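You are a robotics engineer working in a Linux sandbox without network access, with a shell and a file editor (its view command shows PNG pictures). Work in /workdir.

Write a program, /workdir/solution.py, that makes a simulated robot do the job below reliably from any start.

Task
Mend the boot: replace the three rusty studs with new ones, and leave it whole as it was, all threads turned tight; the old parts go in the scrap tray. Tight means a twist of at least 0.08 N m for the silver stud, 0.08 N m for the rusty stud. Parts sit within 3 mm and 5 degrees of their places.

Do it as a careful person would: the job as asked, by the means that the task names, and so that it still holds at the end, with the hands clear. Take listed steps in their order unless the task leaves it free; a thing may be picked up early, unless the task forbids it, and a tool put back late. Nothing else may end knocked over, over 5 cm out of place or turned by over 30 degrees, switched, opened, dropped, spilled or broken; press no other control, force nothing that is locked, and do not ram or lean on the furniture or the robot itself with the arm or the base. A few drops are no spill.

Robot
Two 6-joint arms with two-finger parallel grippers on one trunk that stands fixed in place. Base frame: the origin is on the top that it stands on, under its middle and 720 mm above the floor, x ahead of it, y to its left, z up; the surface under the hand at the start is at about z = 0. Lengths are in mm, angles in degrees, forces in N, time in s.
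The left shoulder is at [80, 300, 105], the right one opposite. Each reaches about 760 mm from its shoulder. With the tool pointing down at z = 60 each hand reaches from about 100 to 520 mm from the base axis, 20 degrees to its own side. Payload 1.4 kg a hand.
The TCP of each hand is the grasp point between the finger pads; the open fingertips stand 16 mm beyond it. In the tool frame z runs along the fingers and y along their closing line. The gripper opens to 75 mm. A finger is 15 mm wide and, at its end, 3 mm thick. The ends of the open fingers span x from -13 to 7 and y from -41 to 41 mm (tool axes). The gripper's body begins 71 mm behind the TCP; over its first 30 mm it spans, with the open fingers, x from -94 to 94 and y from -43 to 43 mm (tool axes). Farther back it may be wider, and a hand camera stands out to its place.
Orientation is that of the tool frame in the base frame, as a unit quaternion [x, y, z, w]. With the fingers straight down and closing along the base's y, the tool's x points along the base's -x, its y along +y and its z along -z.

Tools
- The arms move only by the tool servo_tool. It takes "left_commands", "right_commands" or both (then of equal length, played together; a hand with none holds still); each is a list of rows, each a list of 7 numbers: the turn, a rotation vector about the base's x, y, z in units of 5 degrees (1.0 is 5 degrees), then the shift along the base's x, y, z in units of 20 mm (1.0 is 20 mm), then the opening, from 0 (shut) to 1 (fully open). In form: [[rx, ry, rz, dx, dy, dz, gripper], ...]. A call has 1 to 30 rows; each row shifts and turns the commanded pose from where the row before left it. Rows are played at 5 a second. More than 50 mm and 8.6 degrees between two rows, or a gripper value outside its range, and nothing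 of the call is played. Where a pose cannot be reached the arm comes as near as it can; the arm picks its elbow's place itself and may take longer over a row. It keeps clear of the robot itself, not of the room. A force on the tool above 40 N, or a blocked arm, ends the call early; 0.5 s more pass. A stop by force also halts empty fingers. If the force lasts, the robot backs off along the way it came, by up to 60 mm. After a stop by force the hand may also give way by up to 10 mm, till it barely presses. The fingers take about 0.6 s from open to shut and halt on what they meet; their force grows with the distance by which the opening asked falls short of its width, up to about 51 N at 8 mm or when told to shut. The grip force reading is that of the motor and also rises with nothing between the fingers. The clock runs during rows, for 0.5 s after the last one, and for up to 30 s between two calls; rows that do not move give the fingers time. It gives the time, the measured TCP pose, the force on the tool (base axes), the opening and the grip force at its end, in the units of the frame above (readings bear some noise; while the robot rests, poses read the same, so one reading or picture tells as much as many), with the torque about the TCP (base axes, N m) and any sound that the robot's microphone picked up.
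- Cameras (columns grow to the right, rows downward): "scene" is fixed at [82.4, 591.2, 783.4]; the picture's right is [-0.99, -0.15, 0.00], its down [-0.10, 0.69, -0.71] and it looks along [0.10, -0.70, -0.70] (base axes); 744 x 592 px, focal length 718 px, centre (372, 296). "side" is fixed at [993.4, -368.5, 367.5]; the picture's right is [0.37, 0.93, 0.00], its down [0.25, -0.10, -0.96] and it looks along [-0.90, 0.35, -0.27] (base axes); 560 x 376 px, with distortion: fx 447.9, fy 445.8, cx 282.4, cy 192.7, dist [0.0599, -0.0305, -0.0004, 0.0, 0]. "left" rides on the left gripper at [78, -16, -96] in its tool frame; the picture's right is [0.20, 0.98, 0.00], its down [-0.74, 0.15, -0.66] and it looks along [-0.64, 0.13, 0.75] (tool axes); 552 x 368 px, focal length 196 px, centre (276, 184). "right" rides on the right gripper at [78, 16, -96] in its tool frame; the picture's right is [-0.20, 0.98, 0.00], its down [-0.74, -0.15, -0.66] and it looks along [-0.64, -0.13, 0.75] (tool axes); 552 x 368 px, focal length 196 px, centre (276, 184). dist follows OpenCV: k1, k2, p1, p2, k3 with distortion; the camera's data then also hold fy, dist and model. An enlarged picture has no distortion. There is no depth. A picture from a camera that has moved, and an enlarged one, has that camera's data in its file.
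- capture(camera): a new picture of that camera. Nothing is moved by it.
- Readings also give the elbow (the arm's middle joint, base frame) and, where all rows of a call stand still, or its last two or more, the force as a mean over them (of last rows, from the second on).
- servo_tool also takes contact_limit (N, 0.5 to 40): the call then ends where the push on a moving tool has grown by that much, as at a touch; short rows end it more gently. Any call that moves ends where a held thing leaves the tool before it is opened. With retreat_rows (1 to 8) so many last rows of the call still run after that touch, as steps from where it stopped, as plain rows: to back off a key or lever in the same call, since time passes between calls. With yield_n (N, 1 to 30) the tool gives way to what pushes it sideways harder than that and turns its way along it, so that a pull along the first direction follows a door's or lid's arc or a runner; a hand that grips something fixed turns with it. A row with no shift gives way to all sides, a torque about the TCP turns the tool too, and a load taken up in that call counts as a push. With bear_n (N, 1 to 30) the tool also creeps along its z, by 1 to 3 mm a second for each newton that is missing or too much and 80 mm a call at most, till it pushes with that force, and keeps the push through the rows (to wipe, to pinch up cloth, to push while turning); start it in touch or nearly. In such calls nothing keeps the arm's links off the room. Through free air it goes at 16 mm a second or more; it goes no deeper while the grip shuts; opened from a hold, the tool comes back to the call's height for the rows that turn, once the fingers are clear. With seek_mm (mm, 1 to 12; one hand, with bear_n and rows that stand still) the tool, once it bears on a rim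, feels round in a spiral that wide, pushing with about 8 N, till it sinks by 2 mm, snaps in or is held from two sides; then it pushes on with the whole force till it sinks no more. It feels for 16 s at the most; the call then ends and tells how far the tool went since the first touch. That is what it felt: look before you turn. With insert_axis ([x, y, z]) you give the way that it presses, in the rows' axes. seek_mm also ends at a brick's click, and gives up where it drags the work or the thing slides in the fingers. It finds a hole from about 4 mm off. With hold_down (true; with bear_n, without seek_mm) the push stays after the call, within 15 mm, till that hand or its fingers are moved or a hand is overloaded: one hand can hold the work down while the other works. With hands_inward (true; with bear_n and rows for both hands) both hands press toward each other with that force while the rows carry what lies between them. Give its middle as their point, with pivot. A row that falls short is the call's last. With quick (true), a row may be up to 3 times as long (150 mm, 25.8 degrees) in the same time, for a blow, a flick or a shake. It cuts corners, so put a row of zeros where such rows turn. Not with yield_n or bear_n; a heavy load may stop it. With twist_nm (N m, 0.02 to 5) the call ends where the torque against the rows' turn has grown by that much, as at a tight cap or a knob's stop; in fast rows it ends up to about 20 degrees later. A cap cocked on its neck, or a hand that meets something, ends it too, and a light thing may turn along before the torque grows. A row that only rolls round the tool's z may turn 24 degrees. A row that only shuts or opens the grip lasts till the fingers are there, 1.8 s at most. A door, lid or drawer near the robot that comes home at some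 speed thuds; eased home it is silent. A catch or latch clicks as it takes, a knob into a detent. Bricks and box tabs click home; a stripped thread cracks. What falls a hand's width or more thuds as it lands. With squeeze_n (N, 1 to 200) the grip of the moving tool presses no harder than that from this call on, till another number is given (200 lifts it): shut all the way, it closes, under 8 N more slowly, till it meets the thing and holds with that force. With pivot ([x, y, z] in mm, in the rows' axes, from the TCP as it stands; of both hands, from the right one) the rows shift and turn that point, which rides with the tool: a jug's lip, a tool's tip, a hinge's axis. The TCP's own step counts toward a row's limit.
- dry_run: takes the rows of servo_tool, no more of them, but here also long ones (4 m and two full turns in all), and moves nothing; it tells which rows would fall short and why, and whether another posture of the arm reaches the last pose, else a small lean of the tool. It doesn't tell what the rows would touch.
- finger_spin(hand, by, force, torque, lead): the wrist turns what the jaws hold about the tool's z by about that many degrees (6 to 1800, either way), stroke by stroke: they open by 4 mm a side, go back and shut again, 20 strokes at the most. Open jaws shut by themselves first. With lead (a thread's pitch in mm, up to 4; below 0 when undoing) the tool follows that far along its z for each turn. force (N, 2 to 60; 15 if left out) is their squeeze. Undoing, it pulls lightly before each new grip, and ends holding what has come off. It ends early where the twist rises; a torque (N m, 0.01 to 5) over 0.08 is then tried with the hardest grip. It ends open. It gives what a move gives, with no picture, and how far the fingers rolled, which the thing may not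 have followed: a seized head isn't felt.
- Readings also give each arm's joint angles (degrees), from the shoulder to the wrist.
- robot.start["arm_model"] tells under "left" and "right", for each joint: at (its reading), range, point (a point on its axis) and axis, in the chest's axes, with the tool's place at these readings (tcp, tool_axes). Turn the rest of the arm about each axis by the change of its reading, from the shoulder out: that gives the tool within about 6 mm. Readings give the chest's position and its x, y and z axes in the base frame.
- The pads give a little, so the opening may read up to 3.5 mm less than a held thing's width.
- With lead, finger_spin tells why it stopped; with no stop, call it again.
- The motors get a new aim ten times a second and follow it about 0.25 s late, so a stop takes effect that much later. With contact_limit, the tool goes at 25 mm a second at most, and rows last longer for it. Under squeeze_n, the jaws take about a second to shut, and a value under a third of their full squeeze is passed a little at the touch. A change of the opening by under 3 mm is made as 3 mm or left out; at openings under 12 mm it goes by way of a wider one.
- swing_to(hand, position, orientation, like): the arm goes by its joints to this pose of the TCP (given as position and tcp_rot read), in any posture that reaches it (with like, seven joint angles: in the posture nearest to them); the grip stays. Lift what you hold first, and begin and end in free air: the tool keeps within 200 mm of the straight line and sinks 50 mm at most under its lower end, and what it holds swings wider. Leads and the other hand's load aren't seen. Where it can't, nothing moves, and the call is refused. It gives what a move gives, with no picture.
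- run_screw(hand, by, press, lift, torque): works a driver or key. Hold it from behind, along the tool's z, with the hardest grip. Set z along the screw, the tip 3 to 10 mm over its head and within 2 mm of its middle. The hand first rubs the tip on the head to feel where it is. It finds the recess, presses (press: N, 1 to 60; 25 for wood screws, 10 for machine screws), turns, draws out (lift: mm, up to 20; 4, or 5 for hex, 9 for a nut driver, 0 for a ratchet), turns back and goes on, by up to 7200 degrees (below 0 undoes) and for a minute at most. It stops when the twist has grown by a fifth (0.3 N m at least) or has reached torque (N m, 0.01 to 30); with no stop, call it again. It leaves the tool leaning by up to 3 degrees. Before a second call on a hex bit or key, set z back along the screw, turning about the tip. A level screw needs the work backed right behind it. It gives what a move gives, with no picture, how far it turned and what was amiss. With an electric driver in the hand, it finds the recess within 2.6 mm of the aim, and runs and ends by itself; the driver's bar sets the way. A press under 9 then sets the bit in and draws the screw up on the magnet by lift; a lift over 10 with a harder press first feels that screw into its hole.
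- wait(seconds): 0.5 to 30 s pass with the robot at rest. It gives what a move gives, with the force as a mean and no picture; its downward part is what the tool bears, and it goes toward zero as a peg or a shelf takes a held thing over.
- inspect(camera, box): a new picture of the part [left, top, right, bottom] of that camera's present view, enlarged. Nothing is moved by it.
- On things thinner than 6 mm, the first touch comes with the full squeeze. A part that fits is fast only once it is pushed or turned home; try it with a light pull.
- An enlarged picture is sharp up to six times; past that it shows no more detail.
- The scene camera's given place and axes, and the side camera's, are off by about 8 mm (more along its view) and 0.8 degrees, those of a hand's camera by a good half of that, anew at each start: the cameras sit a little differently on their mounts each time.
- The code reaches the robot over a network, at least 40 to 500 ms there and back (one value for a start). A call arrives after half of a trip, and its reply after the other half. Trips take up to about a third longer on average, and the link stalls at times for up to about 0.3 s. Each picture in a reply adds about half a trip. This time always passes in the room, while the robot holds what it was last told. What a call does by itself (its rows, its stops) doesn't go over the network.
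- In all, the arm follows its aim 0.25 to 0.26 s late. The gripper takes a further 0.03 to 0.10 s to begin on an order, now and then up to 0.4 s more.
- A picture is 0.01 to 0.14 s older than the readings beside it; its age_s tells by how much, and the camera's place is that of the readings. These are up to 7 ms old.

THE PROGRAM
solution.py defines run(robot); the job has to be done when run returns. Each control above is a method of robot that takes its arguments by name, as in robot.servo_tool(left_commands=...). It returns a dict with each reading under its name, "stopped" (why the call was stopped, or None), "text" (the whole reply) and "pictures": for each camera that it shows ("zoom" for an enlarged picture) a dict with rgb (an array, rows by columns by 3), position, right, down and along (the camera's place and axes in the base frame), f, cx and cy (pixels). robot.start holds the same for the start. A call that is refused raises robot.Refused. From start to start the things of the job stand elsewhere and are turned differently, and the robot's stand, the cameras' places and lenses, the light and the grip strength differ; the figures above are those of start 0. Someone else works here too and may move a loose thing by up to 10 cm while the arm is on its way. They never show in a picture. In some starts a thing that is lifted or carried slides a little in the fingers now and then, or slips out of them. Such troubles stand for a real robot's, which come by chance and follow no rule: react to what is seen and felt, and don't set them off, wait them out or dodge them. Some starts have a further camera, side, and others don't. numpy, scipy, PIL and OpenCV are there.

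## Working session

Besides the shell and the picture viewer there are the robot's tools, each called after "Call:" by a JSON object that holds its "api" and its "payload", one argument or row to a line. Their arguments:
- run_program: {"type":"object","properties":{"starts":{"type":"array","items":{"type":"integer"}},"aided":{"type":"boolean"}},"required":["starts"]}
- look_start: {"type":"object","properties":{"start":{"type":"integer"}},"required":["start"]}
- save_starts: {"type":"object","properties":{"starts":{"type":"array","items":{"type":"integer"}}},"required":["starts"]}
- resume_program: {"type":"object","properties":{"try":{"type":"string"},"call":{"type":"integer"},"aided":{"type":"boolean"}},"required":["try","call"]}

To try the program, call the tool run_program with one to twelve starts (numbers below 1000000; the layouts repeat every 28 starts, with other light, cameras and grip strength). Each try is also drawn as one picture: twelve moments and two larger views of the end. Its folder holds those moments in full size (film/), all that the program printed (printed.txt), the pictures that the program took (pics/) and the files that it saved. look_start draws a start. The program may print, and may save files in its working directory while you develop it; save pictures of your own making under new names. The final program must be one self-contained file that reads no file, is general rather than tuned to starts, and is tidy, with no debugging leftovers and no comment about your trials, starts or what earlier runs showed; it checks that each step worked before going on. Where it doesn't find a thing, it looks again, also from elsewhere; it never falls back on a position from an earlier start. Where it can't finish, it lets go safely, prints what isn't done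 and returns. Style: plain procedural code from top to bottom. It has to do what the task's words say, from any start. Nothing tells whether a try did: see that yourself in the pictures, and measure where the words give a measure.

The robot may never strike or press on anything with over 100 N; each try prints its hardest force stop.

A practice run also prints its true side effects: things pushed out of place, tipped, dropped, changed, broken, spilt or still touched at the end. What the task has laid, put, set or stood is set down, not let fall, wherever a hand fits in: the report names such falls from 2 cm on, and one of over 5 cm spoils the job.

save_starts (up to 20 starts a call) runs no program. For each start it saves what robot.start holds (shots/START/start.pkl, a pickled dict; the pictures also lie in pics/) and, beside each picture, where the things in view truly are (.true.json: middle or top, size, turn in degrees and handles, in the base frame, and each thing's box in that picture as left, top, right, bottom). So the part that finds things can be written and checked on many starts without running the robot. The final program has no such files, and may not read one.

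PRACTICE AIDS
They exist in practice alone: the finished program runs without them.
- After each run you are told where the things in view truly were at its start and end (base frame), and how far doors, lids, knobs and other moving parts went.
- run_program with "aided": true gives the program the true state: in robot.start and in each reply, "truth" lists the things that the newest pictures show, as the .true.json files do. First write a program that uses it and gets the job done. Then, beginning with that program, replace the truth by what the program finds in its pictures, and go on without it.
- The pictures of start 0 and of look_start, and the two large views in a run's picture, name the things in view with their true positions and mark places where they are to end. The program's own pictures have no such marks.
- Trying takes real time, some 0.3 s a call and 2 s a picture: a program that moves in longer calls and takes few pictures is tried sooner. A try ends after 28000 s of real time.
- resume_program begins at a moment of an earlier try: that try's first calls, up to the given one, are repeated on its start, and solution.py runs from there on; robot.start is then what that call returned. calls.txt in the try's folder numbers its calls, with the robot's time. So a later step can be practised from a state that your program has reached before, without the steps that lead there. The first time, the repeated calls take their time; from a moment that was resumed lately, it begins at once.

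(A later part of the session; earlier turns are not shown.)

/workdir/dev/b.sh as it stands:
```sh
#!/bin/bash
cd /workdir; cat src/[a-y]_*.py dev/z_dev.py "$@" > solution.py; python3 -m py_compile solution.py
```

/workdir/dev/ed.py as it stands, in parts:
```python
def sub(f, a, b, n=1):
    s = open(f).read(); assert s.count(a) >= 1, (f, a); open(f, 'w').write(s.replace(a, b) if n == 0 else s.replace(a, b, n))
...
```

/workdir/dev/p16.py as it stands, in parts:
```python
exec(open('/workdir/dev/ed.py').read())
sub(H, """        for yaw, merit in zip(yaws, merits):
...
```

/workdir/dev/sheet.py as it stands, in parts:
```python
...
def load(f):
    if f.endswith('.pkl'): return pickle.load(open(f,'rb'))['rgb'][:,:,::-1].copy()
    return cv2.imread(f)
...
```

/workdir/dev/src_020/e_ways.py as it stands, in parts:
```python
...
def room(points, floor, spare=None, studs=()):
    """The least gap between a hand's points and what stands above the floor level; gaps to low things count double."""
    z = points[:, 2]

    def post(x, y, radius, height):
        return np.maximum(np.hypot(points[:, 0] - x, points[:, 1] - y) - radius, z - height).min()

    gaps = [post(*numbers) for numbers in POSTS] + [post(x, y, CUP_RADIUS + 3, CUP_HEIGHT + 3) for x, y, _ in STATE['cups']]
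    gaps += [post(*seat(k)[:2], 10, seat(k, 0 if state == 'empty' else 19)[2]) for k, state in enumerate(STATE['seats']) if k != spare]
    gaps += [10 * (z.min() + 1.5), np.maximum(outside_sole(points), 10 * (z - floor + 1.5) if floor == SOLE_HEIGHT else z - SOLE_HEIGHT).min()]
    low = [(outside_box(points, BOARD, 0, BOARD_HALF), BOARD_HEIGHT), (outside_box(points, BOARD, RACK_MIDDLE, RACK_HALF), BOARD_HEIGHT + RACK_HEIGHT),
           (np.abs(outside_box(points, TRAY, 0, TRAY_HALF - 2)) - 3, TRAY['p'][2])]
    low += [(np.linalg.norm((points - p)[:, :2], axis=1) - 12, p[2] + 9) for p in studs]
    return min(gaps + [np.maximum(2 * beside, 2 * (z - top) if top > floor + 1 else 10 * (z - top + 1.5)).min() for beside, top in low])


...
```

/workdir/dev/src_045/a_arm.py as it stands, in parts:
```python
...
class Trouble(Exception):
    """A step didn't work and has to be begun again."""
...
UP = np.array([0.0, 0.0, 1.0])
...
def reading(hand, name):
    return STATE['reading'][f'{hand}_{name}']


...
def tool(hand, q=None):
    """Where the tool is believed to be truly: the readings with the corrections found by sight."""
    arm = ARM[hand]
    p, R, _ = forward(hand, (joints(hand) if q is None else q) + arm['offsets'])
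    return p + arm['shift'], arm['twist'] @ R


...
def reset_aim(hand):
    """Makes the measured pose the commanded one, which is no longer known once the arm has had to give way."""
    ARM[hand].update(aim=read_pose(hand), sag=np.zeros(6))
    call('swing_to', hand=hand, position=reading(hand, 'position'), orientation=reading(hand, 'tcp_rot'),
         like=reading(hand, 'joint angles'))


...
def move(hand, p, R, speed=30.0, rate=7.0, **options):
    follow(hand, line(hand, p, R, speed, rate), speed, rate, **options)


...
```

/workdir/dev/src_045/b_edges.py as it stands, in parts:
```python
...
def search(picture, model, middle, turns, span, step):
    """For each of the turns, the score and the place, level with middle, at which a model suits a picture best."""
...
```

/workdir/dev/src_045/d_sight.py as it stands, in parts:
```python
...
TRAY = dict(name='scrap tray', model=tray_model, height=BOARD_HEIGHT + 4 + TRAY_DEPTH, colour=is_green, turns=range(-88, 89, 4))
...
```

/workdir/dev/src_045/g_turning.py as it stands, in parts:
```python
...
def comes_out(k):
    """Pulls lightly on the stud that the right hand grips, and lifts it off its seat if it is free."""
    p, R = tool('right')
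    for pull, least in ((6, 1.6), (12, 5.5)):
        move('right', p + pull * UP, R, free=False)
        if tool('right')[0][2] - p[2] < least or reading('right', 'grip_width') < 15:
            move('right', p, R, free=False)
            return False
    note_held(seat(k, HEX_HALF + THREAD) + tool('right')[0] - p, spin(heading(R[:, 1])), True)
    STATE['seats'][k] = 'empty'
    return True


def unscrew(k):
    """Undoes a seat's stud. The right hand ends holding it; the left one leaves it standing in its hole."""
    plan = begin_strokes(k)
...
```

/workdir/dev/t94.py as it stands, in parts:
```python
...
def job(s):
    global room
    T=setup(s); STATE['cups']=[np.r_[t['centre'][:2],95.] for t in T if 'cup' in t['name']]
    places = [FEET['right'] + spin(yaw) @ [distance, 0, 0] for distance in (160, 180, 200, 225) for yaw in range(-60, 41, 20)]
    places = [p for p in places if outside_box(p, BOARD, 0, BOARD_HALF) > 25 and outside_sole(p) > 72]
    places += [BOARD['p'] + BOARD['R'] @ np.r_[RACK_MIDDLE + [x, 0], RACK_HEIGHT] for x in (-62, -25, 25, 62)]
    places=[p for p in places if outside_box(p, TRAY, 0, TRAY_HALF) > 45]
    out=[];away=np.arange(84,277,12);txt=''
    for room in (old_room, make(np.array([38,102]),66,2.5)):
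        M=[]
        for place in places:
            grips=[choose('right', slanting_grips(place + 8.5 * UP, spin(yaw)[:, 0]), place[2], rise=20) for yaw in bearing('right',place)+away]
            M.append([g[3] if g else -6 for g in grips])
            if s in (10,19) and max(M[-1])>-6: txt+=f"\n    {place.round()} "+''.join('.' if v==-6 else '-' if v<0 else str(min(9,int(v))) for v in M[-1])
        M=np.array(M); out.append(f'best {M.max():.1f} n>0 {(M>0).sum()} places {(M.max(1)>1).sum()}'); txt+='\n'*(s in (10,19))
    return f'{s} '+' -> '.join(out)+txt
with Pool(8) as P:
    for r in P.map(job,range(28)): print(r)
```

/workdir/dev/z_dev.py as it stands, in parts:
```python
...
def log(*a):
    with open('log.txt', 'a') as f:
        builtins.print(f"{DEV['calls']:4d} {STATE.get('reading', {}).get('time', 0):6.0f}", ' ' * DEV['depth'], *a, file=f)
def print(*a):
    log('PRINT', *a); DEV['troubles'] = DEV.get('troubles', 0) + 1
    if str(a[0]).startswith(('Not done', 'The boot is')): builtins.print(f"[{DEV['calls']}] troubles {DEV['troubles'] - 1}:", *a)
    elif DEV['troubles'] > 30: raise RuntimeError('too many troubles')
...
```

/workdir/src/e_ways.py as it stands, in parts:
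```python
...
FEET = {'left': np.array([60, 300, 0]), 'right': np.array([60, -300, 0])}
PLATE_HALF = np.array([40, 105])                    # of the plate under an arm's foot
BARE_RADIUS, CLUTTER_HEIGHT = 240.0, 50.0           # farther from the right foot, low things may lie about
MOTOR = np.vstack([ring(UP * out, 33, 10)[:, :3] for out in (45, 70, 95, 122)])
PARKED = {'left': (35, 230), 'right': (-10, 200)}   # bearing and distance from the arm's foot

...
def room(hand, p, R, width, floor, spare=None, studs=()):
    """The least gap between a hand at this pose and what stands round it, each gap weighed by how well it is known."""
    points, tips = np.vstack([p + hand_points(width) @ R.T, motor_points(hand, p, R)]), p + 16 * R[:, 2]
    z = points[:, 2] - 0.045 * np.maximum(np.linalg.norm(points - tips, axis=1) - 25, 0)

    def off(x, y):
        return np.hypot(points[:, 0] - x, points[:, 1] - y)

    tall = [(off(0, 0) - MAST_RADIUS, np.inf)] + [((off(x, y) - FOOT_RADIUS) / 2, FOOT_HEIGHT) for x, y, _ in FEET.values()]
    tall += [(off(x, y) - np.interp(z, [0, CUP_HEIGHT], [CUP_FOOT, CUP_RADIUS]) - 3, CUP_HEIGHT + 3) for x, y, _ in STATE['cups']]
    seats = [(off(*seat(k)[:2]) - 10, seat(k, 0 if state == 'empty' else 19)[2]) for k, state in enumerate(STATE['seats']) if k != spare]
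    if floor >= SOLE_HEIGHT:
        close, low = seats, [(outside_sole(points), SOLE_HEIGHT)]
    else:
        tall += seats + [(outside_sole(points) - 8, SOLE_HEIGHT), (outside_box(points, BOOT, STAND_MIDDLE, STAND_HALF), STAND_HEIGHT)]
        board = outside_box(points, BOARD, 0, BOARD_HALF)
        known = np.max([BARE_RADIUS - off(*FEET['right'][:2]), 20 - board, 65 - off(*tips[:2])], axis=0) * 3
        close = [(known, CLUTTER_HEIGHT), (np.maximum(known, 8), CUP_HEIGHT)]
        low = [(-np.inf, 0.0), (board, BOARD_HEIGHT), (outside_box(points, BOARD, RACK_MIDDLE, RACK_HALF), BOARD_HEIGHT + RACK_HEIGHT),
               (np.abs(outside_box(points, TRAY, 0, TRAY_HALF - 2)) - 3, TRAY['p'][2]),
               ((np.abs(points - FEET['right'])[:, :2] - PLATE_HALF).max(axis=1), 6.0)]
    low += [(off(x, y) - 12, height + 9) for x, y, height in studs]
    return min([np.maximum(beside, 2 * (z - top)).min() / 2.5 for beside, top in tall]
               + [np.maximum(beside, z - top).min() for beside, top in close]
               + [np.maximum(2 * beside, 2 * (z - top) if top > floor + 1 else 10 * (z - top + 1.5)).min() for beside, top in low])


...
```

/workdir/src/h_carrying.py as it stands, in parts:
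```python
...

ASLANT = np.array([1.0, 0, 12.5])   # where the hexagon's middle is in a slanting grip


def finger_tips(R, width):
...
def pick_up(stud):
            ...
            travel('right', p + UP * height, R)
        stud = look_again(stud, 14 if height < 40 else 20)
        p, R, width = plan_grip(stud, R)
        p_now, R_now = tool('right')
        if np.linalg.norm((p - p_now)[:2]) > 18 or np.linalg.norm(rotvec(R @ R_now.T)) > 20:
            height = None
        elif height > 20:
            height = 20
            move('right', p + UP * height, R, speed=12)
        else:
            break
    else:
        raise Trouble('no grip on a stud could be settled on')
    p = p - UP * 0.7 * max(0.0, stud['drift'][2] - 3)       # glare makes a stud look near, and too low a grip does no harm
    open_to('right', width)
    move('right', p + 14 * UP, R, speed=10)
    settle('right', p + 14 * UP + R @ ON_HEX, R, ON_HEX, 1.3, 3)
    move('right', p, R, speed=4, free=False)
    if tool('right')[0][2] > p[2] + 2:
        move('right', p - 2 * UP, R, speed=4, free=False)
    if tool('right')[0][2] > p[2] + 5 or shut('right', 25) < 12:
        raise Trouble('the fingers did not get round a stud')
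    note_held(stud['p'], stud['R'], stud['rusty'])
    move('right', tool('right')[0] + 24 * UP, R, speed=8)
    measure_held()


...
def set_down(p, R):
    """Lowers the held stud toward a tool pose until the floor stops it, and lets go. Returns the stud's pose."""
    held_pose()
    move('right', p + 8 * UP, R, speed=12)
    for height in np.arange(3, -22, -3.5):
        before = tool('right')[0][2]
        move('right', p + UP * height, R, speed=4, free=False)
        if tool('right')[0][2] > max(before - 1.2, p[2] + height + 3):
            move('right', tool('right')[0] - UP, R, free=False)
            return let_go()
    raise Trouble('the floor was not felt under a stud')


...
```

```bash
cd /workdir && sed -e 's/range(-60, 41, 20)/range(-100, 41, 20)/; s/for room in (old_room, make/for room in (make/; s/66,2.5)):/66,2.5),):/; s/range(28)/(10,19)/' dev/t94.py > dev/t95.py && python dev/t95.py; python - <<'EOF'
import pickle
d=pickle.load(open('/workdir/shots/10/start.pkl','rb')); print(d['arm_model']['right']['range'])
EOF
grep -n "VIEWS" src/f_finding.py | head -3; grep -h STOP -A0 runs/048_start542/log.txt | head -0; python dev/sheet.py 4 0.6 shots/{10,19,13,18,1,4,15,17}/pics/000_scene.png
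```

```text
10 best 6.5 n>0 34 places 14
    [  29. -477.    0.] ...-.............
    [  91. -477.    0.] ...0-........-...
    [ 150. -456.    0.] .............1...
    [ 198. -416.    0.] .............-...
    [  25. -497.    0.] ...3-.......-1...
    [  95. -497.    0.] ...41.......-3...
    [ 160. -473.    0.] ...450.......4...
    [ 213. -429.    0.] .............3...
    [  21. -522.    0.] ....2......05....
    [  99. -522.    0.] ....50......2....
    [ 173. -495.    0.] ....54......5....
    [ 232. -445.    0.] ............3....
    [ 271. -377.    0.] ...........45....
    [ 222. -182.   18.] ...5.......06....
    [ 218. -219.   18.] ...-.......-35...
    [ 214. -269.   18.] ............1340.
    [ 211. -305.   18.] .............-4-.

19 best 5.3 n>0 22 places 11
    [  29. -477.    0.] ...-.............
    [  91. -477.    0.] .............-...
    [ 150. -456.    0.] .............1...
    [  25. -497.    0.] ...3-.......-1...
    [  95. -497.    0.] ............-3...
    [ 160. -473.    0.] .............4...
    [  21. -522.    0.] ....2......05....
    [  99. -522.    0.] ....4-......2....
    [ 173. -495.    0.] ............5....
    [ 207. -263.   18.] ............-34..
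    [ 206. -300.   18.] .--..........-3-.
    [ 206. -350.   18.] ..430.........0-.
    [ 205. -387.   18.] ...51.........11.

[[-148.0, 173.0], [-88.0, 118.0], [0.0, 0.0], [2.0, 175.0], [-88.0, 88.0], [2.0, 178.0], [-118.0, 118.0]]
5:VIEWS = [(0, 140), (-45, 170), (45, 170), (25, 290), (-20, 290), (-55, 290), (60, 290),
7:VIEWS_OF_FOOT = [(-55, 200, 105), (45, 190, -105)]
17:    for view in [None] + VIEWS[::-1] if thing is BOOT else VIEWS[:3] + [None] + VIEWS[3:]:
```

View /workdir/pics/v.png

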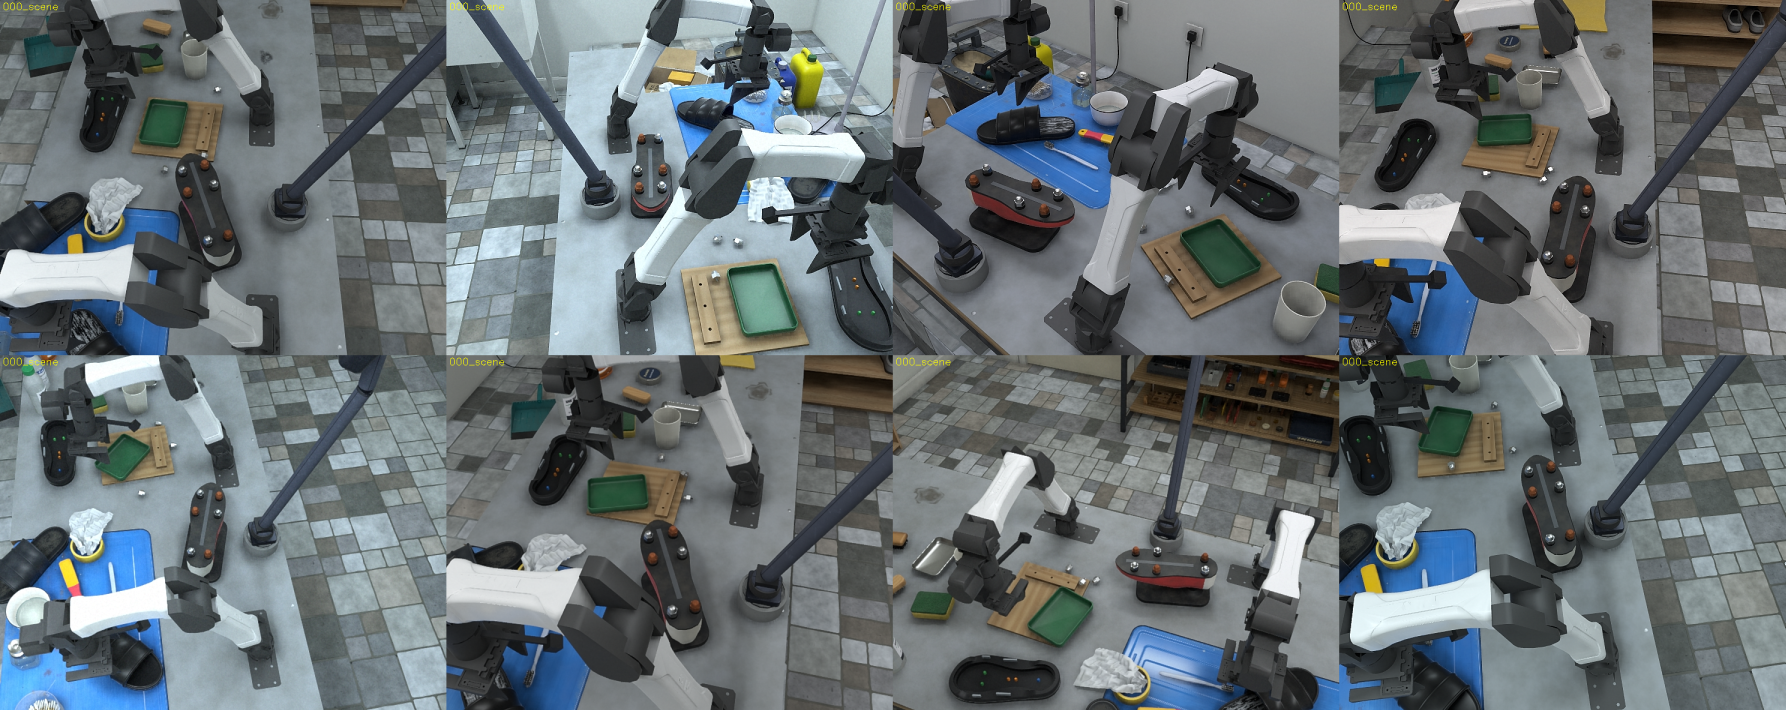

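```bash
cd /workdir && cat > dev/t96.py <<'EOF'
import glob,re,numpy as np
rows={'pick_up':[],'set_down':[]}; free=[]
for f in sorted(glob.glob('/workdir/runs/0[2-4]*_start*/log.txt')):
    run=f.split('/')[-2]
    if int(run[:3]) in (41,43,46,47,48) or int(run[:3])<28: continue
    ctx=None
    for l in open(f):
        m=re.search(r'> (\w+)\(',l) if ' > ' in l[:30] else None
        if m: ctx=m[1]
        if ' < ' in l[:30]: ctx=None
        m=re.search(r'(move|go_over)\(right, \[([^\]]*)\].*-> r \[([^\]]*)\].* F\[([^\]]*)\]',l)
        if m:
            F=np.array([float(v) for v in m[4].split(',')])
            if m[1]=='go_over': free.append(np.linalg.norm(F))
            elif ctx in rows: rows[ctx].append((np.linalg.norm(F),run,l.split()[0],m[2],m[3],F))
print('free',len(free),np.percentile(free,[50,90,99,99.9,100]).round(1))
for k,v in rows.items():
    print(k,len(v),np.percentile([r[0] for r in v],[50,90,99,99.9,100]).round(1))
    for r in sorted(v,key=lambda r:-r[0])[:12]: print('  ',*r[1:])
EOF
python dev/t96.py
```

```text
free 5859 [1.8 3.2 5.8 7.6 7.9]
pick_up 3279 [ 1.6  2.5  4.5 12.7 17.1]
   030_start263 800 337.8,-213.1,24.4 338.4,-212.1,41.2 [-0.9 -0.6 17.1]
   033_start285 764 238.0,-303.5,13.0 238.2,-302.8,19.5 [-9.4 -5.1 11.8]
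   030_start263 799 337.8,-213.1,26.4 338.2,-213.0,41.5 [ 0.6 -0.1 14.2]
   040_start461 653 217.6,-304.3,11.8 217.3,-303.4,16.4 [-5.7 -4.9 11.2]
   040_start461 652 217.6,-304.3,13.8 217.3,-303.6,16.6 [-4.2 -4.5  8.5]
   033_start285 763 238.0,-303.5,15.0 238.0,-303.1,19.5 [-5.3 -1.6  8.4]
   040_start467 1366 169.3,-231.0,19.5 169.5,-231.2,26.8 [ 0.7 -0.1  9.7]
   030_start263 734 333.4,-175.0,33.7 334.7,-174.0,42.1 [0.6 1.9 9.1]
   030_start263 846 339.5,-214.2,25.3 346.7,-210.3,40.8 [ 0.4 -0.6  8.5]
   029_start243 520 204.5,-300.9,36.0 206.3,-299.1,40.8 [-1.3  0.2  8.4]
   030_start263 845 339.5,-214.2,27.3 346.0,-210.1,41.3 [-0.4 -1.3  8.1]
   029_start243 448 197.7,-351.8,36.2 201.8,-350.6,44.7 [-2.1  0.9  7.7]
set_down 5454 [ 2.2  6.7 10.  14.8 36. ]
   045_start542 852 154.0,-471.7,19.9 153.4,-468.6,32.8 [-6.   1.6 35.5]
   044_start486 1463 154.5,-471.9,17.7 152.6,-467.9,29.2 [-7.5  4.4 34.9]
   044_start486 1462 154.5,-471.9,21.2 152.9,-469.0,30.3 [-7.8  2.3 30.7]
   045_start542 851 154.0,-471.7,24.9 154.4,-470.7,35.2 [-4.6  2.2 19. ]
   044_start486 1464 152.6,-467.9,28.2 151.3,-472.4,34.2 [-1.  -2.3 16.8]
   044_start486 1461 154.5,-471.9,26.2 153.7,-470.7,33.1 [-4.7  0.6 14.1]
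   042_start495 1468 205.2,-298.1,26.8 203.9,-297.4,34.5 [-2.4 -2.9 14.3]
   045_start514 365 192.5,-218.3,31.3 192.7,-218.7,38.8 [-2.3 -0.4 13.2]
   045_start506 417 252.8,-334.3,27.2 253.8,-334.2,36.3 [-1.2 -1.4 12.7]
   040_start461 536 182.4,-403.0,9.8 183.0,-403.0,15.1 [-0.3  2.3 12.6]
   035_start395 199 228.5,-356.7,11.0 229.6,-357.3,17.3 [-2.2  4.9 11.6]
   045_start542 371 191.2,-219.9,30.4 192.3,-220.5,37.9 [-3.5 -0.2 12.1]
```

```bash
cd /workdir && cat > dev/p17.py <<'EOF'
exec(open('/workdir/dev/ed.py').read())
sub(A, """                return True
            raise Trouble(reply['stopped'])
""", """                return True
            if 'contact_limit' in options:
                reset_aim(hand)
            raise Trouble(reply['stopped'])
""")
sub(E, """PLATE_HALF = np.array([40, 105])                    # of the plate under an arm's foot
""", """PLATE_HALF, PLATE_HEIGHT = np.array([38, 102]), 66.0    # of the space that the plate under an arm's foot takes up
""")
sub(E, """BARE_RADIUS, CLUTTER_HEIGHT = 240.0, 50.0           # farther""", """BARE_RADIUS, CLUTTER_HEIGHT = 240.0, 50.0               # farther""")
sub(E, """PARKED = {'left': (35, 230), 'right': (-10, 200)}   # bearing""", """PARKED = {'left': (35, 230), 'right': (-10, 200)}       # bearing""")
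sub(E, """    tall += [(off(x, y) - np.interp(z""", """    tall += [((np.abs(points - FEET[hand])[:, :2] - PLATE_HALF).max(axis=1), PLATE_HEIGHT)]
    tall += [(off(x, y) - np.interp(z""")
sub(E, """ - 3, TRAY['p'][2]),
               ((np.abs(points - FEET['right'])[:, :2] - PLATE_HALF).max(axis=1), 6.0)]
""", """ - 3, TRAY['p'][2])]
""")
sub(H, """ASLANT = np.array([1.0, 0, 12.5])   # where the hexagon's middle is in a slanting grip
""", """ASLANT = np.array([1.0, 0, 12.5])   # where the hexagon's middle is in a slanting grip
TOUCH = 15.0                        # newtons that tell of something in the way of a hand that goes down
""")
sub(H, "move('right', p + UP * height, R, speed=12)\n", "move('right', p + UP * height, R, speed=5, contact_limit=TOUCH)\n")
sub(H, "move('right', p + 14 * UP, R, speed=10)\n", "move('right', p + 14 * UP, R, speed=5, contact_limit=TOUCH)\n")
sub(H, "    move('right', p, R, speed=4, free=False)\n", "    move('right', p, R, speed=4, free=False, contact_limit=TOUCH)\n")
sub(H, "move('right', p + 8 * UP, R, speed=12)\n", "move('right', p + 8 * UP, R, speed=5, contact_limit=TOUCH)\n")
sub(H, "if tool('right')[0][2] > max(before - 1.2, p[2] + height + 3):", "if tool('right')[0][2] > max(before - 1.2, p[2] + height + 3) or reading('right', 'force')[2] > TOUCH:")
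sub(H, "range(-60, 41, 20)", "range(-80, 41, 20)")
EOF
python dev/p17.py && diff -r dev/src_045 src; sed -n 95,165p src/g_turning.py
```

```text
diff -r dev/src_045/a_arm.py src/a_arm.py
214a215,216
>             if 'contact_limit' in options:
>                 reset_aim(hand)
diff -r dev/src_045/e_ways.py src/e_ways.py
8,9c8,9
< PLATE_HALF = np.array([40, 105])                    # of the plate under an arm's foot
< BARE_RADIUS, CLUTTER_HEIGHT = 240.0, 50.0           # farther from the right foot, low things may lie about
---
> PLATE_HALF, PLATE_HEIGHT = np.array([38, 102]), 66.0    # of the space that the plate under an arm's foot takes up
> BARE_RADIUS, CLUTTER_HEIGHT = 240.0, 50.0               # farther from the right foot, low things may lie about
11c11
< PARKED = {'left': (35, 230), 'right': (-10, 200)}   # bearing and distance from the arm's foot
---
> PARKED = {'left': (35, 230), 'right': (-10, 200)}       # bearing and distance from the arm's foot
69a70
>     tall += [((np.abs(points - FEET[hand])[:, :2] - PLATE_HALF).max(axis=1), PLATE_HEIGHT)]
80,81c81
<                (np.abs(outside_box(points, TRAY, 0, TRAY_HALF - 2)) - 3, TRAY['p'][2]),
<                ((np.abs(points - FEET['right'])[:, :2] - PLATE_HALF).max(axis=1), 6.0)]
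---
>                (np.abs(outside_box(points, TRAY, 0, TRAY_HALF - 2)) - 3, TRAY['p'][2])]
diff -r dev/src_045/h_carrying.py src/h_carrying.py
7a8
> TOUCH = 15.0                        # newtons that tell of something in the way of a hand that goes down
87c88
<             move('right', p + UP * height, R, speed=12)
---
>             move('right', p + UP * height, R, speed=5, contact_limit=TOUCH)
94c95
<     move('right', p + 14 * UP, R, speed=10)
---
>     move('right', p + 14 * UP, R, speed=5, contact_limit=TOUCH)
96c97
<     move('right', p, R, speed=4, free=False)
---
>     move('right', p, R, speed=4, free=False, contact_limit=TOUCH)
127c128
<     move('right', p + 8 * UP, R, speed=12)
---
>     move('right', p + 8 * UP, R, speed=5, contact_limit=TOUCH)
131c132
<         if tool('right')[0][2] > max(before - 1.2, p[2] + height + 3):
---
>         if tool('right')[0][2] > max(before - 1.2, p[2] + height + 3) or reading('right', 'force')[2] > TOUCH:
139c140
<     places = [FEET['right'] + spin(yaw) @ [distance, 0, 0] for distance in (160, 180, 200, 225) for yaw in range(-60, 41, 20)]
---
>     places = [FEET['right'] + spin(yaw) @ [distance, 0, 0] for distance in (160, 180, 200, 225) for yaw in range(-80, 41, 20)]
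        raise Trouble('the boot has shifted')
    return stopped


def step_back(plan):
    """Lets go of a seat's stud and lifts the fingers clear of it."""
    open_to(plan['hand'], OPEN)
    move(plan['hand'], *on_stud(plan['k'], plan['yaw'], plan['lean'], 25), speed=12)


def comes_out(k):
    """Pulls lightly on the stud that the right hand grips, and lifts it off its seat if it is free."""
    p, R = tool('right')
    for pull, least in ((6, 1.6), (12, 5.5)):
        move('right', p + pull * UP, R, free=False)
        if tool('right')[0][2] - p[2] < least or reading('right', 'grip_width') < 15:
            move('right', p, R, free=False)
            return False
    note_held(seat(k, HEX_HALF + THREAD) + tool('right')[0] - p, spin(heading(R[:, 1])), True)
    STATE['seats'][k] = 'empty'
    return True


def unscrew(k):
    """Undoes a seat's stud. The right hand ends holding it; the left one leaves it standing in its hole."""
    plan = begin_strokes(k)
    if plan and plan['hand'] == 'right' and plan['out'] > THREAD - 1:
        take_hold(plan, 1, 35)
    while plan:
        if plan['hand'] == 'right' and plan['out'] > THREAD - 1 and comes_out(k):
            return
        if plan['out'] > THREAD + 2.5:
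            raise Trouble('a stud did not come off')
        stroke(plan, 1, 35, 12 if plan['out'] > 0.4 else 7, 0.5 if plan['out'] < THREAD - 0.5 else -2.0)
        if plan['hand'] == 'left' and plan['out'] > THREAD + 0.55:
            return step_back(plan)


def holds_twist(plan):
    """Turns the stud on in small steps until it forces the jaws apart, which takes about 0.25 N m. Tells whether it did."""
    hand = plan['hand']
    narrowest = take_hold(plan, -1, 19)
    start = plan['yaw']
    for turn in range(3, 31, 3):
        roll(plan, start - turn, 3, -0.5)
        narrowest = min(narrowest, reading(hand, 'grip_width'))
        if narrowest < 16.9 and reading(hand, 'grip_width') > narrowest + 0.35:
            return True
    plan['flats'] = plan['yaw']
    return False


def screw_in(k):
    """Turns the stud that stands on a seat home and tight."""
    plan = begin_strokes(k)
    if not plan:
        raise Trouble('the new stud is not on its seat')
    while True:
        if plan['out'] > 1.5:
            stroke(plan, -1, 20, 12, -1.5)
        elif (stroke(plan, -1, 20, 7, -0.5, twist_nm=0.12) or plan['out'] < -1) and holds_twist(plan):
            break
        plan['strokes'] = plan.get('strokes', 0) + 1
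        if plan['out'] < -3 or plan['strokes'] > 70:
            raise Trouble('a stud turns without getting tight')
    step_back(plan)
    sight_boot(plan['hand'])
    stud = seated_stud(plan['hand'], k, 0.0)
    if not stud or stud['out'] > 1.2:
        raise Trouble('a stud is not home')
    STATE['seats'][k] = 'silver'
```

```bash
cd /workdir && dev/b.sh && cp -r src dev/src_049
```

```text
(no output)
```

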